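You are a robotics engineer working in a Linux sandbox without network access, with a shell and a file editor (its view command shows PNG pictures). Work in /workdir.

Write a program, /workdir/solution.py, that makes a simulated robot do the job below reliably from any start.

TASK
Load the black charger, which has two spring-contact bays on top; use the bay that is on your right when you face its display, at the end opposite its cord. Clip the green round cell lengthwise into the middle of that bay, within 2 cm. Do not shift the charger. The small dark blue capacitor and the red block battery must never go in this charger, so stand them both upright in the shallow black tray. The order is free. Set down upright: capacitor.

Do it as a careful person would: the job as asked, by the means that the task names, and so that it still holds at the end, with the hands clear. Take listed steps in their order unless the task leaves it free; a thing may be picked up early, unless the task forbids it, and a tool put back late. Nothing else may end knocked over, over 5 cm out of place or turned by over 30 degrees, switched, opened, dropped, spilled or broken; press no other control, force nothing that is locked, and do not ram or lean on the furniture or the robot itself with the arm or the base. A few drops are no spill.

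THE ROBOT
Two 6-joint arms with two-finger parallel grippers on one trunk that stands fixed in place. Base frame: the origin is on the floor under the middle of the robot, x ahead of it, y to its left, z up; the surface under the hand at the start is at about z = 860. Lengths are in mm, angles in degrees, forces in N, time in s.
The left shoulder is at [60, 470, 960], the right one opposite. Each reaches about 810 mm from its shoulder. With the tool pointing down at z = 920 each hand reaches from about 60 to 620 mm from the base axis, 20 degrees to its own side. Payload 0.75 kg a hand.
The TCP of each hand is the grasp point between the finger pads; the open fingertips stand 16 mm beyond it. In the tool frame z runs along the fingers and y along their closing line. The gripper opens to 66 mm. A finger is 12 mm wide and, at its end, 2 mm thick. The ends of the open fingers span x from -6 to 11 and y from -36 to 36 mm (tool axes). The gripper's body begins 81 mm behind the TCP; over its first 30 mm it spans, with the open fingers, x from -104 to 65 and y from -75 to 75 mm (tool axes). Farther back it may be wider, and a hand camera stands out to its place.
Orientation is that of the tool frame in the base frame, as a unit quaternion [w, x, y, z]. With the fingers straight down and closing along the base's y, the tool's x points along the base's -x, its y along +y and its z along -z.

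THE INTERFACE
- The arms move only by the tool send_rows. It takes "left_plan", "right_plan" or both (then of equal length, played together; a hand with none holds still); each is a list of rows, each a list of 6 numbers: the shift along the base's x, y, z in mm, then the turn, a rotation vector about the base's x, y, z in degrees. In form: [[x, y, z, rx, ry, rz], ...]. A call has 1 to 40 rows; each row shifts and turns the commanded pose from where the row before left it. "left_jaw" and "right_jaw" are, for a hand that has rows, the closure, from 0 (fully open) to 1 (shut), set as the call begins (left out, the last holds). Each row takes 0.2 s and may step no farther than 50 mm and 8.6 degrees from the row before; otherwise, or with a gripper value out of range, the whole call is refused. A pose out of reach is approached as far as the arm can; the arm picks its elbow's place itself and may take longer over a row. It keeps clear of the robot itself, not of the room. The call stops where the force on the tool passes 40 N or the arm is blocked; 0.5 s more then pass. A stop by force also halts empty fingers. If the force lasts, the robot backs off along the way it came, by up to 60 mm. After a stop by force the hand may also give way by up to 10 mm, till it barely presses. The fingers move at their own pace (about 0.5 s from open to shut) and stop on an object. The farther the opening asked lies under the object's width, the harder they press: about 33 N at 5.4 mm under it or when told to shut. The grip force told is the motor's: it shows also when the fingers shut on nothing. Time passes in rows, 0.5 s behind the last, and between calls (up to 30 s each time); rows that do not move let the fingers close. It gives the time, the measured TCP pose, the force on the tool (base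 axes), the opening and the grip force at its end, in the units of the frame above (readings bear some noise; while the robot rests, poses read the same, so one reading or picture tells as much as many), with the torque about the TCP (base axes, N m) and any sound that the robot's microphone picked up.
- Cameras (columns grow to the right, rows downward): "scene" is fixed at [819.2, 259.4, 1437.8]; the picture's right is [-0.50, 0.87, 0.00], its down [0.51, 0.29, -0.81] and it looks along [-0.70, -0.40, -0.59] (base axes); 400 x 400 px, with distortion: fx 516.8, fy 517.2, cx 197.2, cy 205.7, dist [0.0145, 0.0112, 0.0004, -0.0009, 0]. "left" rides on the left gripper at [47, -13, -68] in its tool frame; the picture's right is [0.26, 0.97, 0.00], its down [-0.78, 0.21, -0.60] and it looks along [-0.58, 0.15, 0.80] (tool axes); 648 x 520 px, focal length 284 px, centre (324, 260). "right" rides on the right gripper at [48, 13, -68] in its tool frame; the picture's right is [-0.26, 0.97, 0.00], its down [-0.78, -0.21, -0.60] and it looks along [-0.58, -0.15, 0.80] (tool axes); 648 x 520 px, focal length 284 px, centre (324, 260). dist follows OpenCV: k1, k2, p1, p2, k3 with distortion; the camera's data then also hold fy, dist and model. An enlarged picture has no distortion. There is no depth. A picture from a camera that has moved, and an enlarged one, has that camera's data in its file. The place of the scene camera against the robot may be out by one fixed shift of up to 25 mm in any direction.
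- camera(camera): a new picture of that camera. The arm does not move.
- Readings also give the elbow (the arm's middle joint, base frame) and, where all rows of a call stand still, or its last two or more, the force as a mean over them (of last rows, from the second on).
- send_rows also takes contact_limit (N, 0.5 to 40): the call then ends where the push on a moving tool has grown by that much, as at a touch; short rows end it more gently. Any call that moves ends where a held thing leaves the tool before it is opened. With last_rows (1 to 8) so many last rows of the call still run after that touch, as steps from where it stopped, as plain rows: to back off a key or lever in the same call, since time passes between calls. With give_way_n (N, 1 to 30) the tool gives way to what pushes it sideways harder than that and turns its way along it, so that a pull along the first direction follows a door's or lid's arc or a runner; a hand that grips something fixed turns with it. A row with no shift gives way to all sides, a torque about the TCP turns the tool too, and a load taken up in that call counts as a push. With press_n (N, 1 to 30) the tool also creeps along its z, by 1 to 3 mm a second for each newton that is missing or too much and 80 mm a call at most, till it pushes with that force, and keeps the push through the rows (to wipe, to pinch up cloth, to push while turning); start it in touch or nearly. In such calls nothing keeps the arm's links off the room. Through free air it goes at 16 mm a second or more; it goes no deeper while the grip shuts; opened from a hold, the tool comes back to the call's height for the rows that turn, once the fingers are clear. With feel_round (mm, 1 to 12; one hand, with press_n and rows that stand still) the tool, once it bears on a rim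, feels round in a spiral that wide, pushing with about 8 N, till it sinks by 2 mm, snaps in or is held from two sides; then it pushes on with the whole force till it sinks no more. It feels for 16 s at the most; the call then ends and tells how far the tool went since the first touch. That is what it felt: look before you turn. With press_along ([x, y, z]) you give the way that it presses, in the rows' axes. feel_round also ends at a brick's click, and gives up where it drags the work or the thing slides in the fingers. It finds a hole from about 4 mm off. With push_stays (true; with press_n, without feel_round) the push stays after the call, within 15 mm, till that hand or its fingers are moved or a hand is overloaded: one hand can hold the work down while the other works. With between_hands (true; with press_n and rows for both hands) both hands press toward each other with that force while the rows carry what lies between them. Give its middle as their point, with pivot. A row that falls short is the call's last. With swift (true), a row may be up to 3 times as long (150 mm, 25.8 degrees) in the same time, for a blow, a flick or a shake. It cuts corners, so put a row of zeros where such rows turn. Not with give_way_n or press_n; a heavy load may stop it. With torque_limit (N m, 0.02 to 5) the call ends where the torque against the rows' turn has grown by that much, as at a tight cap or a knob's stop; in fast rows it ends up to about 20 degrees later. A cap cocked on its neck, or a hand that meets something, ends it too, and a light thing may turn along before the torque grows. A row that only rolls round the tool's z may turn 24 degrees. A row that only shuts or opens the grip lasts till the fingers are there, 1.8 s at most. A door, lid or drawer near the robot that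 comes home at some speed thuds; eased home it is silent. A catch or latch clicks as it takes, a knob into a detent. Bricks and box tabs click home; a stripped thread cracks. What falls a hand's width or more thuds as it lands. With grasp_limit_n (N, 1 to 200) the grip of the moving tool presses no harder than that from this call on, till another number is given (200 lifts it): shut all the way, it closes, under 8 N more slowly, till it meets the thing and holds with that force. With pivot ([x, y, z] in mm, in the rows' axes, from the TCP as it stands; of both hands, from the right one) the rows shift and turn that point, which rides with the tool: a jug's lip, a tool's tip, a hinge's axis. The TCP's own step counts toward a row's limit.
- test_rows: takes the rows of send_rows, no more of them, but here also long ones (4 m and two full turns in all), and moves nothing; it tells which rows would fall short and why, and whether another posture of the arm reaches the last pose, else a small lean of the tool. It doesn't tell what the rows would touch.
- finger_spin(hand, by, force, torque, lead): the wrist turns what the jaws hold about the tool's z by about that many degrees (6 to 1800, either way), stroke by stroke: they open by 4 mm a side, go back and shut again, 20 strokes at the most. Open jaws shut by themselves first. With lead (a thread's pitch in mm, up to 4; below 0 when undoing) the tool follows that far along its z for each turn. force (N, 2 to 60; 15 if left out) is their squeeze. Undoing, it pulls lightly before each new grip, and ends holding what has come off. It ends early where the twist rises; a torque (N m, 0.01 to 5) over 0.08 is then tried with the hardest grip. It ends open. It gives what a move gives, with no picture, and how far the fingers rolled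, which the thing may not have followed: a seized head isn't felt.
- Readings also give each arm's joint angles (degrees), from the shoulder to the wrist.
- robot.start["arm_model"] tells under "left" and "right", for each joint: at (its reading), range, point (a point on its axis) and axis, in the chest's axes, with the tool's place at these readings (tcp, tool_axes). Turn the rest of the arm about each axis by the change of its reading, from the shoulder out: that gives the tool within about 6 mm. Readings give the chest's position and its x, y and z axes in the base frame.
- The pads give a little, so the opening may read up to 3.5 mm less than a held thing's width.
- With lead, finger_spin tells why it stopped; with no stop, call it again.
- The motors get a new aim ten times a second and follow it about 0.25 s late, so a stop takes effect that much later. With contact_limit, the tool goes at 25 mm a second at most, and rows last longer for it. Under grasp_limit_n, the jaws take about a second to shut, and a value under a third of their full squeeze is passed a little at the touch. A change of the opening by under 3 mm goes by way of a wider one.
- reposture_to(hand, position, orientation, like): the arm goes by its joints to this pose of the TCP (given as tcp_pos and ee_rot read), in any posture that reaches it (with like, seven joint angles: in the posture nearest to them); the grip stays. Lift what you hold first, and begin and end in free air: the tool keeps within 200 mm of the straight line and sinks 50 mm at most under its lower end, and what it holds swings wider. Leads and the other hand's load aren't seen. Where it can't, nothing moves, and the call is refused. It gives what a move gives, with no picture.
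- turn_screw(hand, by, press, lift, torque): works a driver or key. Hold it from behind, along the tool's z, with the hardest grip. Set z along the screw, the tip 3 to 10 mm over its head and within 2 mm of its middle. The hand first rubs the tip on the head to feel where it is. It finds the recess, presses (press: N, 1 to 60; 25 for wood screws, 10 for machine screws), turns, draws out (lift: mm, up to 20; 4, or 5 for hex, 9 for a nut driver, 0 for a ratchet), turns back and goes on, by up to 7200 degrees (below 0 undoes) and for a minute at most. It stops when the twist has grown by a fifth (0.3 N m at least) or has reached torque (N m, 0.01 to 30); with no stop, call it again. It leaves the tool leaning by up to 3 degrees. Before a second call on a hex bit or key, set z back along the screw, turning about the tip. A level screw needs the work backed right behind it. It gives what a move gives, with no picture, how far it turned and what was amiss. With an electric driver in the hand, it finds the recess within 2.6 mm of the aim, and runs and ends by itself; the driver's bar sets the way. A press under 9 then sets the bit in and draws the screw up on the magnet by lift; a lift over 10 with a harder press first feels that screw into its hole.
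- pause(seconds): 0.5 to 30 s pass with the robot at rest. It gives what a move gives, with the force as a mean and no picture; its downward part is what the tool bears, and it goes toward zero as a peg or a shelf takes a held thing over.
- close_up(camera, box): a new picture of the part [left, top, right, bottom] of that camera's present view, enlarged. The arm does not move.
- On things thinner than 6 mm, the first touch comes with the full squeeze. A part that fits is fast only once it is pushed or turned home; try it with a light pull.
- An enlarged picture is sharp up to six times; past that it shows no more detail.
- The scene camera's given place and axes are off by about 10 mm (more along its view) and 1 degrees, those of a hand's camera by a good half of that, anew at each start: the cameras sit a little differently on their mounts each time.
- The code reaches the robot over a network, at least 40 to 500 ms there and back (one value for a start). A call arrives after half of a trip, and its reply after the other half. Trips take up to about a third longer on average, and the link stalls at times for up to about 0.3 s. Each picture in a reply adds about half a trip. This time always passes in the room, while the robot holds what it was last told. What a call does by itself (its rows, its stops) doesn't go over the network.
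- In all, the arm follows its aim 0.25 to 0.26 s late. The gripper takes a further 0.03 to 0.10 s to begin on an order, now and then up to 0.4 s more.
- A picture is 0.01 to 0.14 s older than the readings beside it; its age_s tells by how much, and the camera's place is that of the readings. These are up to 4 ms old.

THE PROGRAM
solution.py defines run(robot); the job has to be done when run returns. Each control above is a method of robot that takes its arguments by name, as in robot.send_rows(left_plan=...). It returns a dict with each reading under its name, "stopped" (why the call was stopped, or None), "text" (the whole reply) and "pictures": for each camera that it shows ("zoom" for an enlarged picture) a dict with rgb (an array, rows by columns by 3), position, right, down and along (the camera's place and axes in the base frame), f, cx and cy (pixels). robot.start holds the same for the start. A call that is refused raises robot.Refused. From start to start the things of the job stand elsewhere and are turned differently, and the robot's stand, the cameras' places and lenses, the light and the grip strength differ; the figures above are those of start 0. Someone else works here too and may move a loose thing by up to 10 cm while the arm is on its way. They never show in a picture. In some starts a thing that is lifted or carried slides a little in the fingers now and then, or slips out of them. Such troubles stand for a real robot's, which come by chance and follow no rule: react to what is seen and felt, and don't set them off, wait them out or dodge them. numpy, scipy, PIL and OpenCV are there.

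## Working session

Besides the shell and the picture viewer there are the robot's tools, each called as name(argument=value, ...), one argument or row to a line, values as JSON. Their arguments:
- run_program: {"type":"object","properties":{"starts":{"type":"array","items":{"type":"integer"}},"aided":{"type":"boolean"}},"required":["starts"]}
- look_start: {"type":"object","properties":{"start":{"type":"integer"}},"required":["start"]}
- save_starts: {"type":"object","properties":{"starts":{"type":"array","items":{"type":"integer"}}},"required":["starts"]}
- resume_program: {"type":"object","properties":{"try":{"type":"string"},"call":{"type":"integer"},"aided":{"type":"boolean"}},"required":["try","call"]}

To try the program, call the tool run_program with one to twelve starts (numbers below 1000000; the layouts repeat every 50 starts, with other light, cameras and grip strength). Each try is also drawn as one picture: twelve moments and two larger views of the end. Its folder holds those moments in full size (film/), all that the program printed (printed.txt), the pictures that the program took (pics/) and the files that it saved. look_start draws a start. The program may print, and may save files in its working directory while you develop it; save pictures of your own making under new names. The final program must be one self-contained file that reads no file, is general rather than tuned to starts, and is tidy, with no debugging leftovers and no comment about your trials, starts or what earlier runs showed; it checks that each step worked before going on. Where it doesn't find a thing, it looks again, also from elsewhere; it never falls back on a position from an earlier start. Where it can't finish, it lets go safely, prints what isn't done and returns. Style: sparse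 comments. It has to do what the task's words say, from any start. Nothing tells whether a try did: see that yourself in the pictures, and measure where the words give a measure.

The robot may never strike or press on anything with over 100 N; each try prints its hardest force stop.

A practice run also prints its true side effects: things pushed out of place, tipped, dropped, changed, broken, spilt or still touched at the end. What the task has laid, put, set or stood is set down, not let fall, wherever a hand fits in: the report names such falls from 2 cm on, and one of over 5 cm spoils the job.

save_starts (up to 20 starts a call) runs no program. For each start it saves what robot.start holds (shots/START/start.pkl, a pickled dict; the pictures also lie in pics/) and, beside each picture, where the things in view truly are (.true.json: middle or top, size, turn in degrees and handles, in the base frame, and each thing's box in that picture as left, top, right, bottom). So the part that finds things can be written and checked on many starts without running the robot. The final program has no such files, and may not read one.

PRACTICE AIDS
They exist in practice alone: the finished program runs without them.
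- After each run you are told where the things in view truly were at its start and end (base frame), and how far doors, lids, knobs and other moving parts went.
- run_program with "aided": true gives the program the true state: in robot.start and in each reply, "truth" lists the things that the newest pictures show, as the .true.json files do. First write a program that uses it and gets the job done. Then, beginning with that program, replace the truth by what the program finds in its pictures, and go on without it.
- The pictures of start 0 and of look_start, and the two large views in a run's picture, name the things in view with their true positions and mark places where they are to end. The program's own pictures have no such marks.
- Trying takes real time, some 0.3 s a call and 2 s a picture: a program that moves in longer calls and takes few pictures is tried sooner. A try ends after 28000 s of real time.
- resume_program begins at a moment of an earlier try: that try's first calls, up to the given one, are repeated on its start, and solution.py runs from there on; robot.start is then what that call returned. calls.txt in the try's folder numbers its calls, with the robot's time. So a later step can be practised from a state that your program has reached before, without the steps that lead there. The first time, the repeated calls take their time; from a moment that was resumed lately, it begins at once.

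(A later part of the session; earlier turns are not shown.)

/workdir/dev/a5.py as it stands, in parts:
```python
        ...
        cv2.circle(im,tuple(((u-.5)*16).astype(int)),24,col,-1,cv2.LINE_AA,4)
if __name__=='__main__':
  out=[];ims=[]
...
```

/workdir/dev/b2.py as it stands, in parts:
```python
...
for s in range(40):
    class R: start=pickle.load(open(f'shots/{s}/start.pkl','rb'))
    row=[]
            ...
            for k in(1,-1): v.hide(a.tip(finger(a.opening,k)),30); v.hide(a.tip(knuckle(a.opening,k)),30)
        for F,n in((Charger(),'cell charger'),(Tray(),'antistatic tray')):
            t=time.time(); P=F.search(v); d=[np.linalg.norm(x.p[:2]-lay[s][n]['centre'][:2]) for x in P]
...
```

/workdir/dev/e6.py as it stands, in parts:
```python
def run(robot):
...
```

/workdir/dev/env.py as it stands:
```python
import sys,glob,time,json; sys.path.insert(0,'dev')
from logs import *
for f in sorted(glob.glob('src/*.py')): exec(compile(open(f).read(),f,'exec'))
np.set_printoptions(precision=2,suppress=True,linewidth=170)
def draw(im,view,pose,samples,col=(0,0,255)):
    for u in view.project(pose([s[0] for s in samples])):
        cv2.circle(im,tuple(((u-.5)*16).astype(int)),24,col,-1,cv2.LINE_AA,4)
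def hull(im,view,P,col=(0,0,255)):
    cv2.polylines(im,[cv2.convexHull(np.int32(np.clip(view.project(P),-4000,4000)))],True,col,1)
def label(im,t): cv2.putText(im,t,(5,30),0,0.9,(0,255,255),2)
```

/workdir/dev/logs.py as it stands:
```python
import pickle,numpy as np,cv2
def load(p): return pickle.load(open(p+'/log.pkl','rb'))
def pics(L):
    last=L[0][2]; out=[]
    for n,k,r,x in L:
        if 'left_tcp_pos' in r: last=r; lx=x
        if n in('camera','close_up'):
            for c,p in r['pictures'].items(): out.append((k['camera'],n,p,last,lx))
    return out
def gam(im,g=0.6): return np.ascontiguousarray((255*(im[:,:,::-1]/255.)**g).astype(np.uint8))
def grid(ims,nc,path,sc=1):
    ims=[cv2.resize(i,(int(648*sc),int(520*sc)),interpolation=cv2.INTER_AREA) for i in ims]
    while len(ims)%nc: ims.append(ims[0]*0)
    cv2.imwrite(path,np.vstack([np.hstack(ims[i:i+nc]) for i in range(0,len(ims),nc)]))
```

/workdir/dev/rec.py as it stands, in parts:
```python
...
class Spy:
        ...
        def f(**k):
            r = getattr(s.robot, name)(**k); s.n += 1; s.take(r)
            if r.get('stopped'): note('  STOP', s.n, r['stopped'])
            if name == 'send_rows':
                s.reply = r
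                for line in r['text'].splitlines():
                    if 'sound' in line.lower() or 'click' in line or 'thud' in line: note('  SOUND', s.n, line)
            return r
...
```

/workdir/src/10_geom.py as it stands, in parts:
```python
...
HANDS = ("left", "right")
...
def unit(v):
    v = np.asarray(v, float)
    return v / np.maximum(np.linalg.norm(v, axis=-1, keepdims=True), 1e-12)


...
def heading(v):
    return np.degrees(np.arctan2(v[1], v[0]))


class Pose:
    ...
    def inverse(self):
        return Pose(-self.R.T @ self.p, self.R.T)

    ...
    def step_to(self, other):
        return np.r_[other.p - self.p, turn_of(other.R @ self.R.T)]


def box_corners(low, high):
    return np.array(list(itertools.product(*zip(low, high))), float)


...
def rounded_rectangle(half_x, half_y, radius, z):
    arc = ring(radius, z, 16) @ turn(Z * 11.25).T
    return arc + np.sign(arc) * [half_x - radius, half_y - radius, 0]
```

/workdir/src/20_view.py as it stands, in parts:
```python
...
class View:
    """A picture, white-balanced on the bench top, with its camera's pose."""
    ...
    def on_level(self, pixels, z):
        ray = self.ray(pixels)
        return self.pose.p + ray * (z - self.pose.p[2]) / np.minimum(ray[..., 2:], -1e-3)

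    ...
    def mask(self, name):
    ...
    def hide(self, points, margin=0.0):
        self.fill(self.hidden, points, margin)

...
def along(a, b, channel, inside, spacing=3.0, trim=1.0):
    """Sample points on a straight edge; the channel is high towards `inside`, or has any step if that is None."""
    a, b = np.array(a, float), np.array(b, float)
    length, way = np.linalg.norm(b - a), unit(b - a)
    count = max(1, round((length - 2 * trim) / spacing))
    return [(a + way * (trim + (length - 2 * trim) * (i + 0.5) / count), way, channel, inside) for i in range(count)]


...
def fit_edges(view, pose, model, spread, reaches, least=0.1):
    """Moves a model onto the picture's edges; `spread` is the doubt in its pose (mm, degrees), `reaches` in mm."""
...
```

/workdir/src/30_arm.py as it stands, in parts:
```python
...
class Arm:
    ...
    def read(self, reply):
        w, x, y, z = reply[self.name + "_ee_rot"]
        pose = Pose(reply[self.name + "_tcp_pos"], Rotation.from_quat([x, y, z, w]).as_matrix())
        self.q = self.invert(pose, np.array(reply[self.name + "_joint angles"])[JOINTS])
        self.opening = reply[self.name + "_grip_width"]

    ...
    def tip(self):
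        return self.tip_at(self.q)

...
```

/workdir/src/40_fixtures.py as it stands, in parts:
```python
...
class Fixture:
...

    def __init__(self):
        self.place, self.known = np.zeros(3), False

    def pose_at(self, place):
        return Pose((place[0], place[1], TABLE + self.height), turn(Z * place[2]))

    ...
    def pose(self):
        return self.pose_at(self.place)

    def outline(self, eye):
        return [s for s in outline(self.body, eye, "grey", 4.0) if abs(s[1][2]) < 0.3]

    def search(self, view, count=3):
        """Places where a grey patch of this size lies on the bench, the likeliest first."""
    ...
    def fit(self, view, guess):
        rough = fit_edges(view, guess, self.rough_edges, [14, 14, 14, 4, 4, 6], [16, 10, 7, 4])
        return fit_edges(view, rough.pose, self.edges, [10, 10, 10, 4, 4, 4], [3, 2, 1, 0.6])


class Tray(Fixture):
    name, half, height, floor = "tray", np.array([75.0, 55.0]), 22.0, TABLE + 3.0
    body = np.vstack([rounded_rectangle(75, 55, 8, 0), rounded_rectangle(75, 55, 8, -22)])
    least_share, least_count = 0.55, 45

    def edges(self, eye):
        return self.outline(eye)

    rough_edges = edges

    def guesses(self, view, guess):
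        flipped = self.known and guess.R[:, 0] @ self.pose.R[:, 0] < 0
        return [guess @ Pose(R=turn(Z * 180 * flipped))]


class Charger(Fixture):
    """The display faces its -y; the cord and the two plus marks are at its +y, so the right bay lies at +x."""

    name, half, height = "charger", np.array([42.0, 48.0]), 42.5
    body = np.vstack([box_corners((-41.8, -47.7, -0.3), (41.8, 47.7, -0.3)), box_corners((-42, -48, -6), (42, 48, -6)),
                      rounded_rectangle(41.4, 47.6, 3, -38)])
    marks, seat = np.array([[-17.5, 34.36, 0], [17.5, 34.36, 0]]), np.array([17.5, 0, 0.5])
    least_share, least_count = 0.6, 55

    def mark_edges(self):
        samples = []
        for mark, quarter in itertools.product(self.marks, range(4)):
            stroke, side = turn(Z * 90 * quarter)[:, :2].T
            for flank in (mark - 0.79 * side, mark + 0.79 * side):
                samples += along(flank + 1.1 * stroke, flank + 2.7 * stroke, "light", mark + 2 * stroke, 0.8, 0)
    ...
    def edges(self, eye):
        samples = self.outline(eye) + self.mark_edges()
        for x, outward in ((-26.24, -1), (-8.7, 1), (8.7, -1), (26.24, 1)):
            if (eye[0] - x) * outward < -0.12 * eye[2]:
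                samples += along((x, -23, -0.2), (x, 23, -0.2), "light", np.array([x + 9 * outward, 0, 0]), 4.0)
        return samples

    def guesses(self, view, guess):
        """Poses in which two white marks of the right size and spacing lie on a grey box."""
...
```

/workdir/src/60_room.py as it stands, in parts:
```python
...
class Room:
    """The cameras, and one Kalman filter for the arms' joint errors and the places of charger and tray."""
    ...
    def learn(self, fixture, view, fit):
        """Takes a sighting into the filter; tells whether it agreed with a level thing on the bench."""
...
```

```bash
cd /workdir; cat runs/009_*/notes.txt; ls runs/009_start3/pics | head -20
```

```text
learn 9 left charger share 0.95 144 miss [434.6  97.8  -0.3   0.7  -1.3   1.3] surprise 0.2 True [426.7  94.3   1.3]
learn 12 left charger share 0.99 140 miss [-0.4 -1.3 -0.3 -0.1  0.  -0.1] surprise 0.7 True [426.6  93.9   0.9]
learn 20 left tray share 0.91 117 miss [ 375.4 -160.6   -4.8   -0.2   -0.2    0.7] surprise 12.1 True [ 378.6 -164.9    1.3]
learn 29 right tray share 0.93 119 miss [ 2.  21.8 -2.4  1.5 -0.5 -3.9] surprise 4.3 True [ 380.  -162.3    0.9]
learn 32 right tray share 1.00 128 miss [ 0.6 -0.1  0.3 -0.7 -0.5 -0. ] surprise 1.4 True [ 381.5 -161.     1. ]
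learn 35 right tray share 1.00 121 miss [ 1.7  1.8  0.2 -0.2 -0.6  0.1] surprise 4.3 True [ 378.1 -160.9   -0.3]
learn 38 right charger share 0.97 148 miss [ 5.6 -4.9  1.7 -0.1 -0.5 -0.3] surprise 13.7 True [422.9  93.5   0. ]
[  -0.2   -2.     3.2    2.1   -1.5   -1.3    0.1   -1.2   -0.8   -0.1    0.1    0.     0.2   -0.9    0.9   -0.9    2.    -2.2    0.5   -0.3    0.2   -0.3   -0.2   -0.1
  422.9   93.5    0.   371.6 -156.7   -0.2]
rechargeable cell 25
rechargeable cell 27
capacitor 29
capacitor 31
block battery 33
block battery 35
learn 9 left charger share 1.00 155 miss [477.4  -1.1  -1.1  -0.2   0.6  -0.8] surprise 0.0 True [480.7  -0.1  -0.9]
learn 12 left charger share 0.97 148 miss [1.  0.8 0.7 0.1 0.2 0.2] surprise 0.8 True [482.7   2.8  -0. ]
learn 15 left charger share 0.90 138 miss [ 1.1 -0.6  1.   0.1 -0.1 -0.1] surprise 1.3 True [483.6   3.8   0.5]
learn 19 left tray share 0.95 121 miss [ 439.3 -252.6   -5.8   -0.    -0.4    0.4] surprise 41.3 False [0. 0. 0.]
learn 28 right tray share 0.90 115 miss [ 437.3 -254.2   -1.7   -2.5    0.4    1.9] surprise 0.6 True [ 438.9 -240.6    1.8]
learn 31 right tray share 1.00 128 miss [-2.5 -1.7 -1.   0.3 -1.9  0. ] surprise 8.2 True [ 432.1 -239.     0.6]
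learn 34 right tray share 1.00 105 miss [-1.6 -1.7  0.5  0.8 -1.5 -0.1] surprise 8.7 True [ 432.3 -240.7    0. ]
learn 37 right charger share 0.87 132 miss [-7.1  6.5  2.7  0.3 -0.6 -0.5] surprise 7.8 True [480.9   3.2  -0. ]
[   0.2   -0.4    0.7   -1.2   -0.4    1.     0.1   -0.1   -0.2    0.2   -0.1   -0.    -0.6    0.7   -1.5    2.1    0.8    1.3    1.    -0.    -0.6   -0.4   -0.5    0.
  480.9    3.2   -0.   433.9 -246.6   -0.2]
rechargeable cell 24
rechargeable cell 26
capacitor 28
capacitor 30
block battery 32
block battery 34
000_left.json
000_left.png
000_right.json
000_right.png
000_scene.json
000_scene.png
004_left.json
004_left.png
006_left.json
006_left.png
007_scene.json
007_scene.png
009_left.json
009_left.png
010_zoom.json
010_zoom.png
013_left.json
013_left.png
014_zoom.json
014_zoom.png
```

```bash
cd /workdir; cat >> dev/env.py <<'E'
def records(run):
    R=pickle.load(open(run+'/rec.pkl','rb')); files=sorted(f for f in glob.glob(run+'/pics/*.png') if not f.split('/')[-1].startswith('000'))
    byn={int(f.split('/')[-1].split('_')[0]):f for f in files}
    for r in R: r['file']=byn.get(r['n'])
    return R
def rgb(r): return cv2.imread(r['file'])[:,:,::-1]
def view_of(r,pose=None):
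    p=dict(r['pic'],rgb=rgb(r)); v=View(p,pose or Pose(*r['pose']),r['table'])
    if r['tip']:
        for side,part in itertools.product((1,-1),(finger,knuckle)): v.hide(Pose(*r['tip'])(part(r['opening'],side)),v.f/110)
    return v
E
python3 - <<'E'
exec(open('dev/env.py').read())
A=records('runs/009_start10'); B=records('runs/009_start3'); print(len(A),len(B))
ims=[gam(rgb(A[i]),0.7) for i in(25,27,29,31,33,35)]+[gam(rgb(B[i]),0.7) for i in(28,30,32)]+[gam(rgb(A[i]),0.7) for i in(17,19,32)]
grid(ims,4,'dev/t.png',0.62)
E
```

```text
36 35[ WARN:0@0.424] global loadsave.cpp:275 findDecoder imread_(''): can't open/read file: check file path/integrity
Traceback (most recent call last):
  File "<stdin>", line 3, in <module>
  File "<string>", line 16, in rgb
TypeError: 'NoneType' object is not subscriptable
```

View /workdir/dev/t.png

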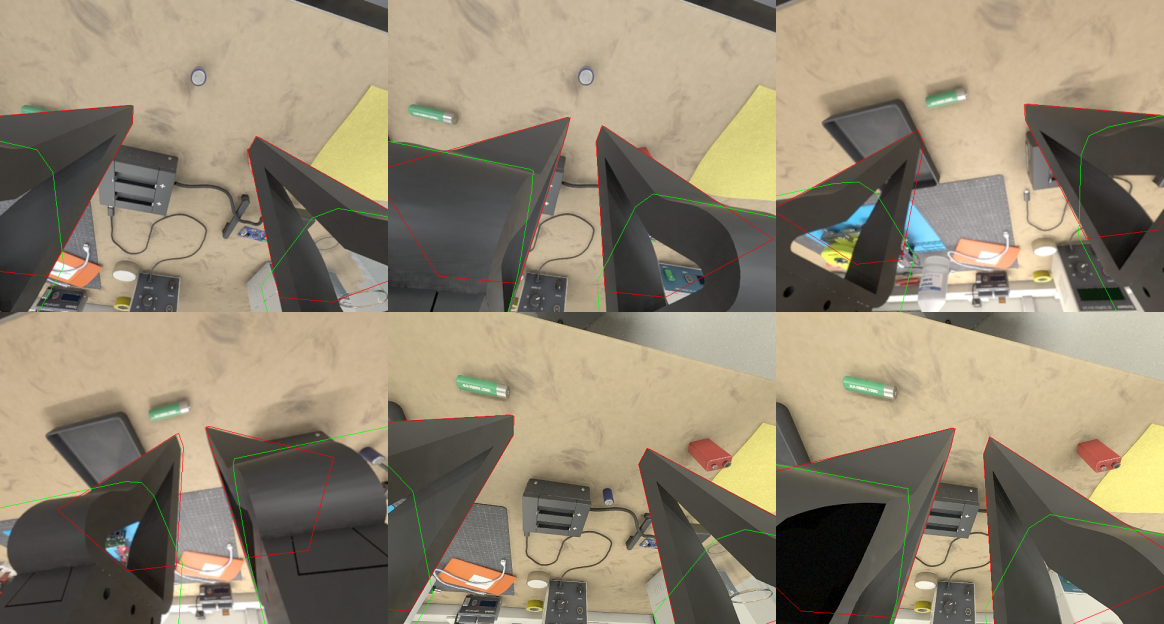

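```bash
cd /workdir; ls runs/009_start10/pics/*.png | wc -l; ls runs/009_start10/pics/*.png | xargs -n1 basename | tr '\n' ' '; python3 - <<'E'
exec(open('dev/env.py').read())
A=records('runs/009_start10'); print([(r['n'],r['cam'][0]) for r in A])
E
```

```text
39
000_left.png 000_right.png 000_scene.png 004_left.png 006_left.png 007_scene.png 009_left.png 010_zoom.png 013_left.png 014_zoom.png 017_left.png 018_zoom.png 019_zoom.png 020_scene.png 022_left.png 023_zoom.png 027_right.png 029_right.png 030_scene.png 032_right.png 033_zoom.png 036_right.png 037_zoom.png 040_right.png 041_zoom.png 043_right.png 044_zoom.png 047_right.png 048_zoom.png 050_right.png 051_zoom.png 055_left.png 056_zoom.png 059_left.png 060_zoom.png 062_left.png 063_zoom.png 066_left.png 067_zoom.png [(3, 'l'), (5, 'l'), (6, 's'), (8, 'l'), (9, 'l'), (11, 'l'), (12, 'l'), (14, 'l'), (15, 'l'), (16, 'l'), (17, 's'), (19, 'l'), (20, 'l'), (23, 'r'), (25, 'r'), (26, 's'), (28, 'r'), (29, 'r'), (31, 'r'), (32, 'r'), (34, 'r'), (35, 'r'), (37, 'r'), (38, 'r'), (40, 'r'), (41, 'r'), (43, 'r'), (44, 'r'), (47, 'l'), (48, 'l'), (50, 'l'), (51, 'l'), (53, 'l'), (54, 'l'), (56, 'l'), (57, 'l')]
```

```bash
cd /workdir; python3 - <<'E'
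s=open('dev/env.py').read()
s=s.replace("""    byn={int(f.split('/')[-1].split('_')[0]):f for f in files}
    for r in R: r['file']=byn.get(r['n'])""","""    for r,f in zip(R,files): r['file']=f""")
open('dev/env.py','w').write(s)
exec(open('dev/env.py').read())
A=records('runs/009_start10'); B=records('runs/009_start3'); print(len(A),len(B))
ims=[gam(rgb(A[i]),0.7) for i in(25,27,29,31,33,35)]+[gam(rgb(B[i]),0.7) for i in(28,30,32)]+[gam(rgb(A[i]),0.7) for i in(8,19,32)]
grid(ims,4,'dev/t.png',0.62)
E
```

```text
36 35
```

View /workdir/dev/t.png

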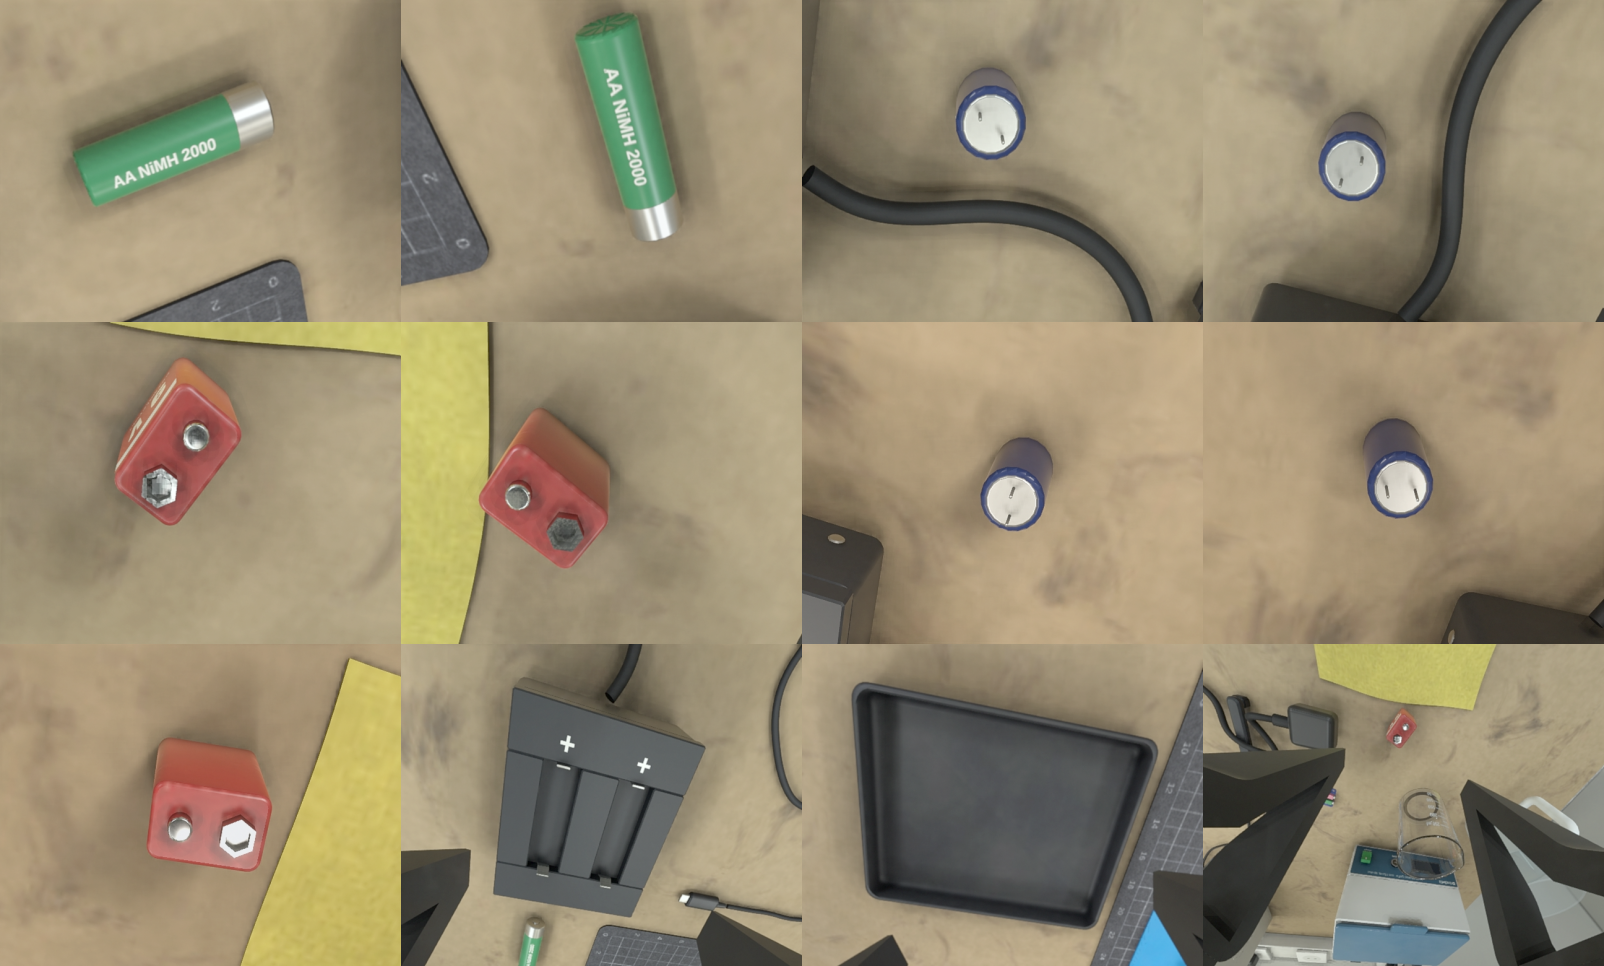

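```bash
cd /workdir; python3 - <<'E'
exec(open('dev/env.py').read())
A=records('runs/009_start10'); r=A[8]; v=view_of(r); C=Charger(); C.place=np.array([426.6,93.9,0.9]); C.known=True
G=C.guesses(v,C.pose); ims=[]
for g in G:
    f=C.fit(v,g); print(g.p,heading(g.R[:,0]),f.share,f.count,f.pose.p); im=gam(rgb(r)); draw(im,v,f.pose,C.edges(f.pose.inverse()(v.pose.p)));draw(im,v,g,C.edges(g.inverse()(v.pose.p)),(0,255,0)); ims.append(im)
m=np.dstack([v.mask('grey')*255,v.mask('bench')*255,v.hidden*255]).astype(np.uint8); ims.append(m)
L=np.log(v.rgb); print([(round(float(L[y,x,0]-L[y,x,1]),2),round(float(L[y,x,1]-L[y,x,2]),2),round(float(L[y,x,1]),2)) for x,y in((330,150),(280,290),(100,200))])
grid(ims,3,'dev/t.png',0.7)
E
```

```text
[425.86  93.78 902.15] 0.7235513929835442 0.5827338129496403 81 [425.83  92.24 900.13]
[426.01  85.48 904.94] 0.6454378518652503 0.4225352112676056 60 [426.4   84.63 896.95]
[434.01  91.35 905.72] 15.35221252967563 0.4225352112676056 60 [426.44  84.66 897.1 ]
[426.6  93.9 902.5] 0.9 0.5827338129496403 81 [425.83  92.24 900.13]
[(-0.01, 0.01, -0.63), (-0.01, 0.0, -0.6), (0.16, 0.29, -0.01)]
```

View /workdir/dev/t.png

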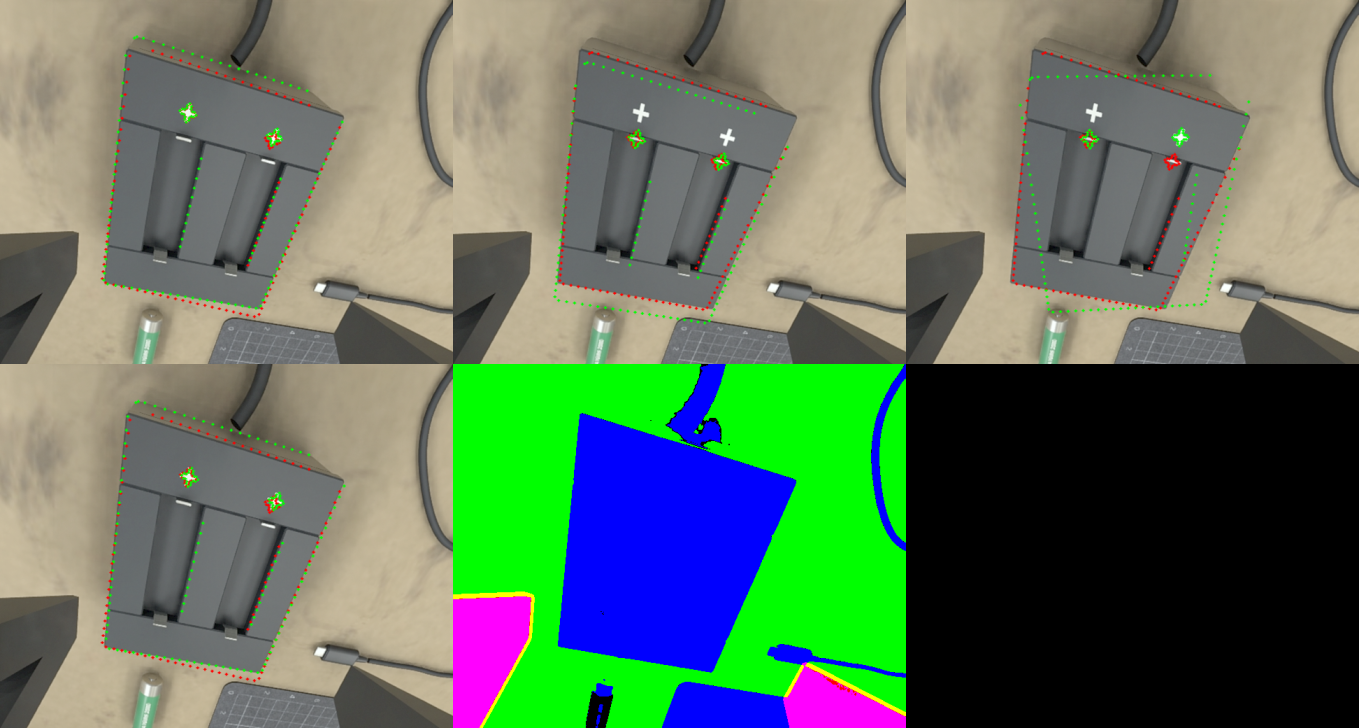

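```bash
cd /workdir; python3 - <<'E'
p='src/40_fixtures.py'; s=open(p).read()
s=s.replace('''        return [s for s in outline(self.body, eye, "grey", 4.0) if abs(s[1][2]) < 0.3]
''','''        """Top or bottom edge of each side. A side seen at a glancing angle mirrors the bench, so its top edge shows."""
        samples = []
        for normal, way in ((X, Y), (-X, Y), (Y, X), (-Y, X)):
            facing = unit(eye - normal * self.top) @ normal
            for corner, used in ((self.top, facing < 0.4), (self.foot, facing > 0.22)):
                middle = (normal + Z) * corner
                if used:
                    samples += along(middle - way * corner, middle + way * corner, "grey", self.top * Z - 8 * Z, 4.0, self.radius)
        return samples
''')
s=s.replace('''    def __init__(self):
        self.place, self.known = np.zeros(3), False
''','''    def __init__(self):
        self.place, self.known = np.zeros(3), False
        self.body = box_corners((*-self.half, -self.height), (*self.half, 0))
''')
s=s.replace('''    body = np.vstack([rounded_rectangle(75, 55, 8, 0), rounded_rectangle(75, 55, 8, -22)])
''','''    top, foot, radius = np.array([74.0, 54.0, -0.5]), np.array([74.0, 54.0, -20.0]), 10.0
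''')
s=s.replace('''    body = np.vstack([box_corners((-41.8, -47.7, -0.3), (41.8, 47.7, -0.3)), box_corners((-42, -48, -6), (42, 48, -6)),
                      rounded_rectangle(41.4, 47.6, 3, -38)])
''','''    top, foot, radius = np.array([41.8, 47.7, -0.3]), np.array([41.4, 47.6, -38.0]), 4.0
''')
s=s.replace('''        rough = fit_edges(view, guess, self.rough_edges, [14, 14, 14, 4, 4, 6], [16, 10, 7, 4])''','''        rough = fit_edges(view, guess, self.rough_edges, [14, 14, 14, 4, 4, 6], [14, 8, 5, 3])''')
open(p,'w').write(s)
E
cat > dev/b3.py <<'E'
exec(open('dev/env.py').read())
import copy
def replay(run,verbose=True):
    R=records(run); s=int(run.split('start')[1])
    class Rob: start=pickle.load(open(f'shots/{s}/start.pkl','rb'))
    room=Room(Rob); tot=0; res=[]
    for r in R[:24]:
        if not r['zoom'] or r['cam']=='scene': continue
        arm=room.arms[HANDS.index(r['cam'])]; arm.mount=Pose(*r['tip']).inverse()@Pose(*r['pose']); arm.q=r['q']
        r=dict(r,tip=(arm.tip.p,arm.tip.R)); v=view_of(r,arm.tip@arm.mount); v.arm=arm; v.q=arm.q
        c=v.on_level(v.size/2,890); T=r['truth']
        F,n=min(((room.charger,'cell charger'),(room.tray,'antistatic tray')),key=lambda x:np.linalg.norm(np.array(T[x[1]]['centre'])-c))
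        spot=F.pose_at((c[0],c[1],0)); fits=[F.fit(v,g) for g in F.guesses(v,spot)]
        if not fits: continue
        f=max(fits,key=lambda f:f.count); before=F.pose.step_to(f.pose); ok=room.learn(F,v,f); tot+=room.surprise
        if verbose: print(r['cam'],F.name,'%.2f'%f.share,f.count,before[2:5],'%.1f'%room.surprise,ok)
        if F is room.tray: res.append((v,f.pose))
    if verbose: print(room.state[24:],T['cell charger']['centre'],tot)
    return tot,res
if __name__=='__main__':
  for run in('runs/009_start3','runs/009_start10'): replay(run)
  for top,foot in(((74.5,54.5,-.5),(74,54,-20)),((74.5,54.5,-.5),(73,53,-20)),((74,54,-.5),(72,52,-20)),((74.5,54.5,-.5),(71,51,-20)),((75,55,-.5),(72,52,-20)),((73.5,53.5,-.5),(73.5,53.5,-20))):
    Tray.top,Tray.foot=np.array(top),np.array(foot); print(top,foot,[round(replay(run,False)[0],1) for run in('runs/009_start3','runs/009_start10')])
E
python3 dev/b3.py
```

```text
left charger 1.00 144 [-0.92 -0.23  0.66] 0.0 True
left charger 0.98 141 [ 0.4   0.15 -0.27] 0.3 True
left charger 0.82 134 [ 0.8  -0.26 -0.41] 1.3 True
left tray 0.44 49 [29.18 -1.74  1.84] 574.1 False
right tray 0.52 55 [ 3.95 -0.16 -1.69] 0.3 True
right tray 1.00 108 [-2.72 -3.33  0.29] 1.3 True
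right tray 1.00 99 [-0.1   1.05 -0.4 ] 3.3 True
right charger 0.56 93 [-1.6   6.01 -0.06] 42.5 False
[ 482.57    5.11    0.69  428.23 -240.43    2.81] [480.0, 0.0, 883.0] 622.956135986772
left charger 0.97 140 [-0.43  0.64 -1.48] 0.3 True
left charger 0.99 132 [-0.14 -0.03  0.21] 0.6 True
left charger 1.00 144 [-0.19 -0.17 -0.3 ] 0.5 True
left charger 1.00 144 [-0.16 -0.09 -0.12] 0.2 True
left tray 0.40 42 [13.36 -0.28  0.23] 0.0 True
right tray 0.39 42 [-0.91  0.93 -0.23] 0.8 True
right tray 1.00 108 [2.23 0.05 0.04] 27.3 True
right tray 1.00 107 [0.76 3.46 0.44] 17.4 True
right charger 0.79 147 [ 3.71  0.71 -1.26] 27.4 True
[ 434.52   96.38    0.6   379.3  -152.41    0.1 ] [430.0, 100.0, 883.0] 74.42367797836977
(74.5, 54.5, -0.5) (74, 54, -20) [np.float64(609.8), np.float64(167.8)]
(74.5, 54.5, -0.5) (73, 53, -20) [np.float64(617.0), np.float64(167.8)]
(74, 54, -0.5) (72, 52, -20) [np.float64(369.1), np.float64(171.1)]
(74.5, 54.5, -0.5) (71, 51, -20) [np.float64(616.7), np.float64(157.6)]
(75, 55, -0.5) (72, 52, -20) [np.float64(570.4), np.float64(146.1)]
(73.5, 53.5, -0.5) (73.5, 53.5, -20) [np.float64(391.3), np.float64(138.1)]
```

```bash
cd /workdir; python3 - <<'E'
s=open('dev/b3.py').read()
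s=s.replace("for r in R[:24]:\n","for i,r in enumerate(R[:24]):\n")
s=s.replace("spot=F.pose_at((c[0],c[1],0)); fits","j=i-1\n        while R[j]['zoom']: j-=1\n        key=(run,i)\n        if key not in SP: SP[key]=min(F.search(view_of(dict(R[j],tip=r['tip']),v.pose)),key=lambda p:np.linalg.norm(p.p-c))\n        spot=SP[key]; fits")
s=s.replace("import copy","SP={};IM=[]")
s=s.replace("        if F is room.tray: res","        if verbose and (F is room.tray or f.share<0.8):\n            im=gam(rgb(r)); draw(im,v,f.pose,F.edges(f.pose.inverse()(v.pose.p))); hull(im,v,spot(F.body),(0,255,0)); label(im,'%.2f'%f.share); IM.append(im)\n        if F is room.tray: res")
s=s.replace("  for top,foot in","  grid(IM,4,'dev/t.png',0.6)\n  for top,foot in")
open('dev/b3.py','w').write(s)
E
python3 dev/b3.py
```

```text
left charger 1.00 144 [-0.92 -0.23  0.66] 0.0 True
left charger 0.98 141 [ 0.4   0.15 -0.27] 0.3 True
left charger 0.82 134 [ 0.8  -0.26 -0.41] 1.3 True
left tray 0.81 105 [-1.94 -0.37  0.04] 4.4 True
right tray 1.00 108 [ 3.   -2.7  -1.18] 1.6 True
right tray 1.00 108 [-1.23 -0.82 -0.56] 3.9 True
right tray 1.00 99 [-0.4   1.53 -0.65] 14.7 True
right charger 0.55 92 [-0.87  6.67 -0.01] 71.2 False
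[ 480.13    3.42    0.29  430.94 -246.63    0.01] [480.0, 0.0, 883.0] 97.46721996863803
left charger 0.97 140 [-0.43  0.64 -1.48] 0.3 True
left charger 0.99 132 [-0.14 -0.03  0.21] 0.6 True
left charger 1.00 144 [-0.19 -0.17 -0.3 ] 0.5 True
left charger 1.00 144 [-0.16 -0.09 -0.12] 0.2 True
left tray 0.75 81 [18.53  8.48 -0.59] 192.7 False
right tray 0.99 107 [1.04 1.23 0.64] 0.2 True
right tray 1.00 108 [-0.6  -0.4  -1.33] 3.3 True
right tray 1.00 107 [ 0.06  1.85 -0.84] 6.2 True
right charger 0.80 148 [ 0.6   0.71 -0.34] 3.2 True
[ 428.91   98.72   -0.5   377.76 -151.68   -0.7 ] [430.0, 100.0, 883.0] 207.01264345922203
(74.5, 54.5, -0.5) (74, 54, -20) [np.float64(21.5), np.float64(250.8)]
(74.5, 54.5, -0.5) (73, 53, -20) [np.float64(91.6), np.float64(233.0)]
(74, 54, -0.5) (72, 52, -20) [np.float64(98.3), np.float64(168.4)]
(74.5, 54.5, -0.5) (71, 51, -20) [np.float64(95.9), np.float64(161.7)]
(75, 55, -0.5) (72, 52, -20) [np.float64(89.0), np.float64(201.4)]
(73.5, 53.5, -0.5) (73.5, 53.5, -20) [np.float64(106.4), np.float64(339.8)]
```

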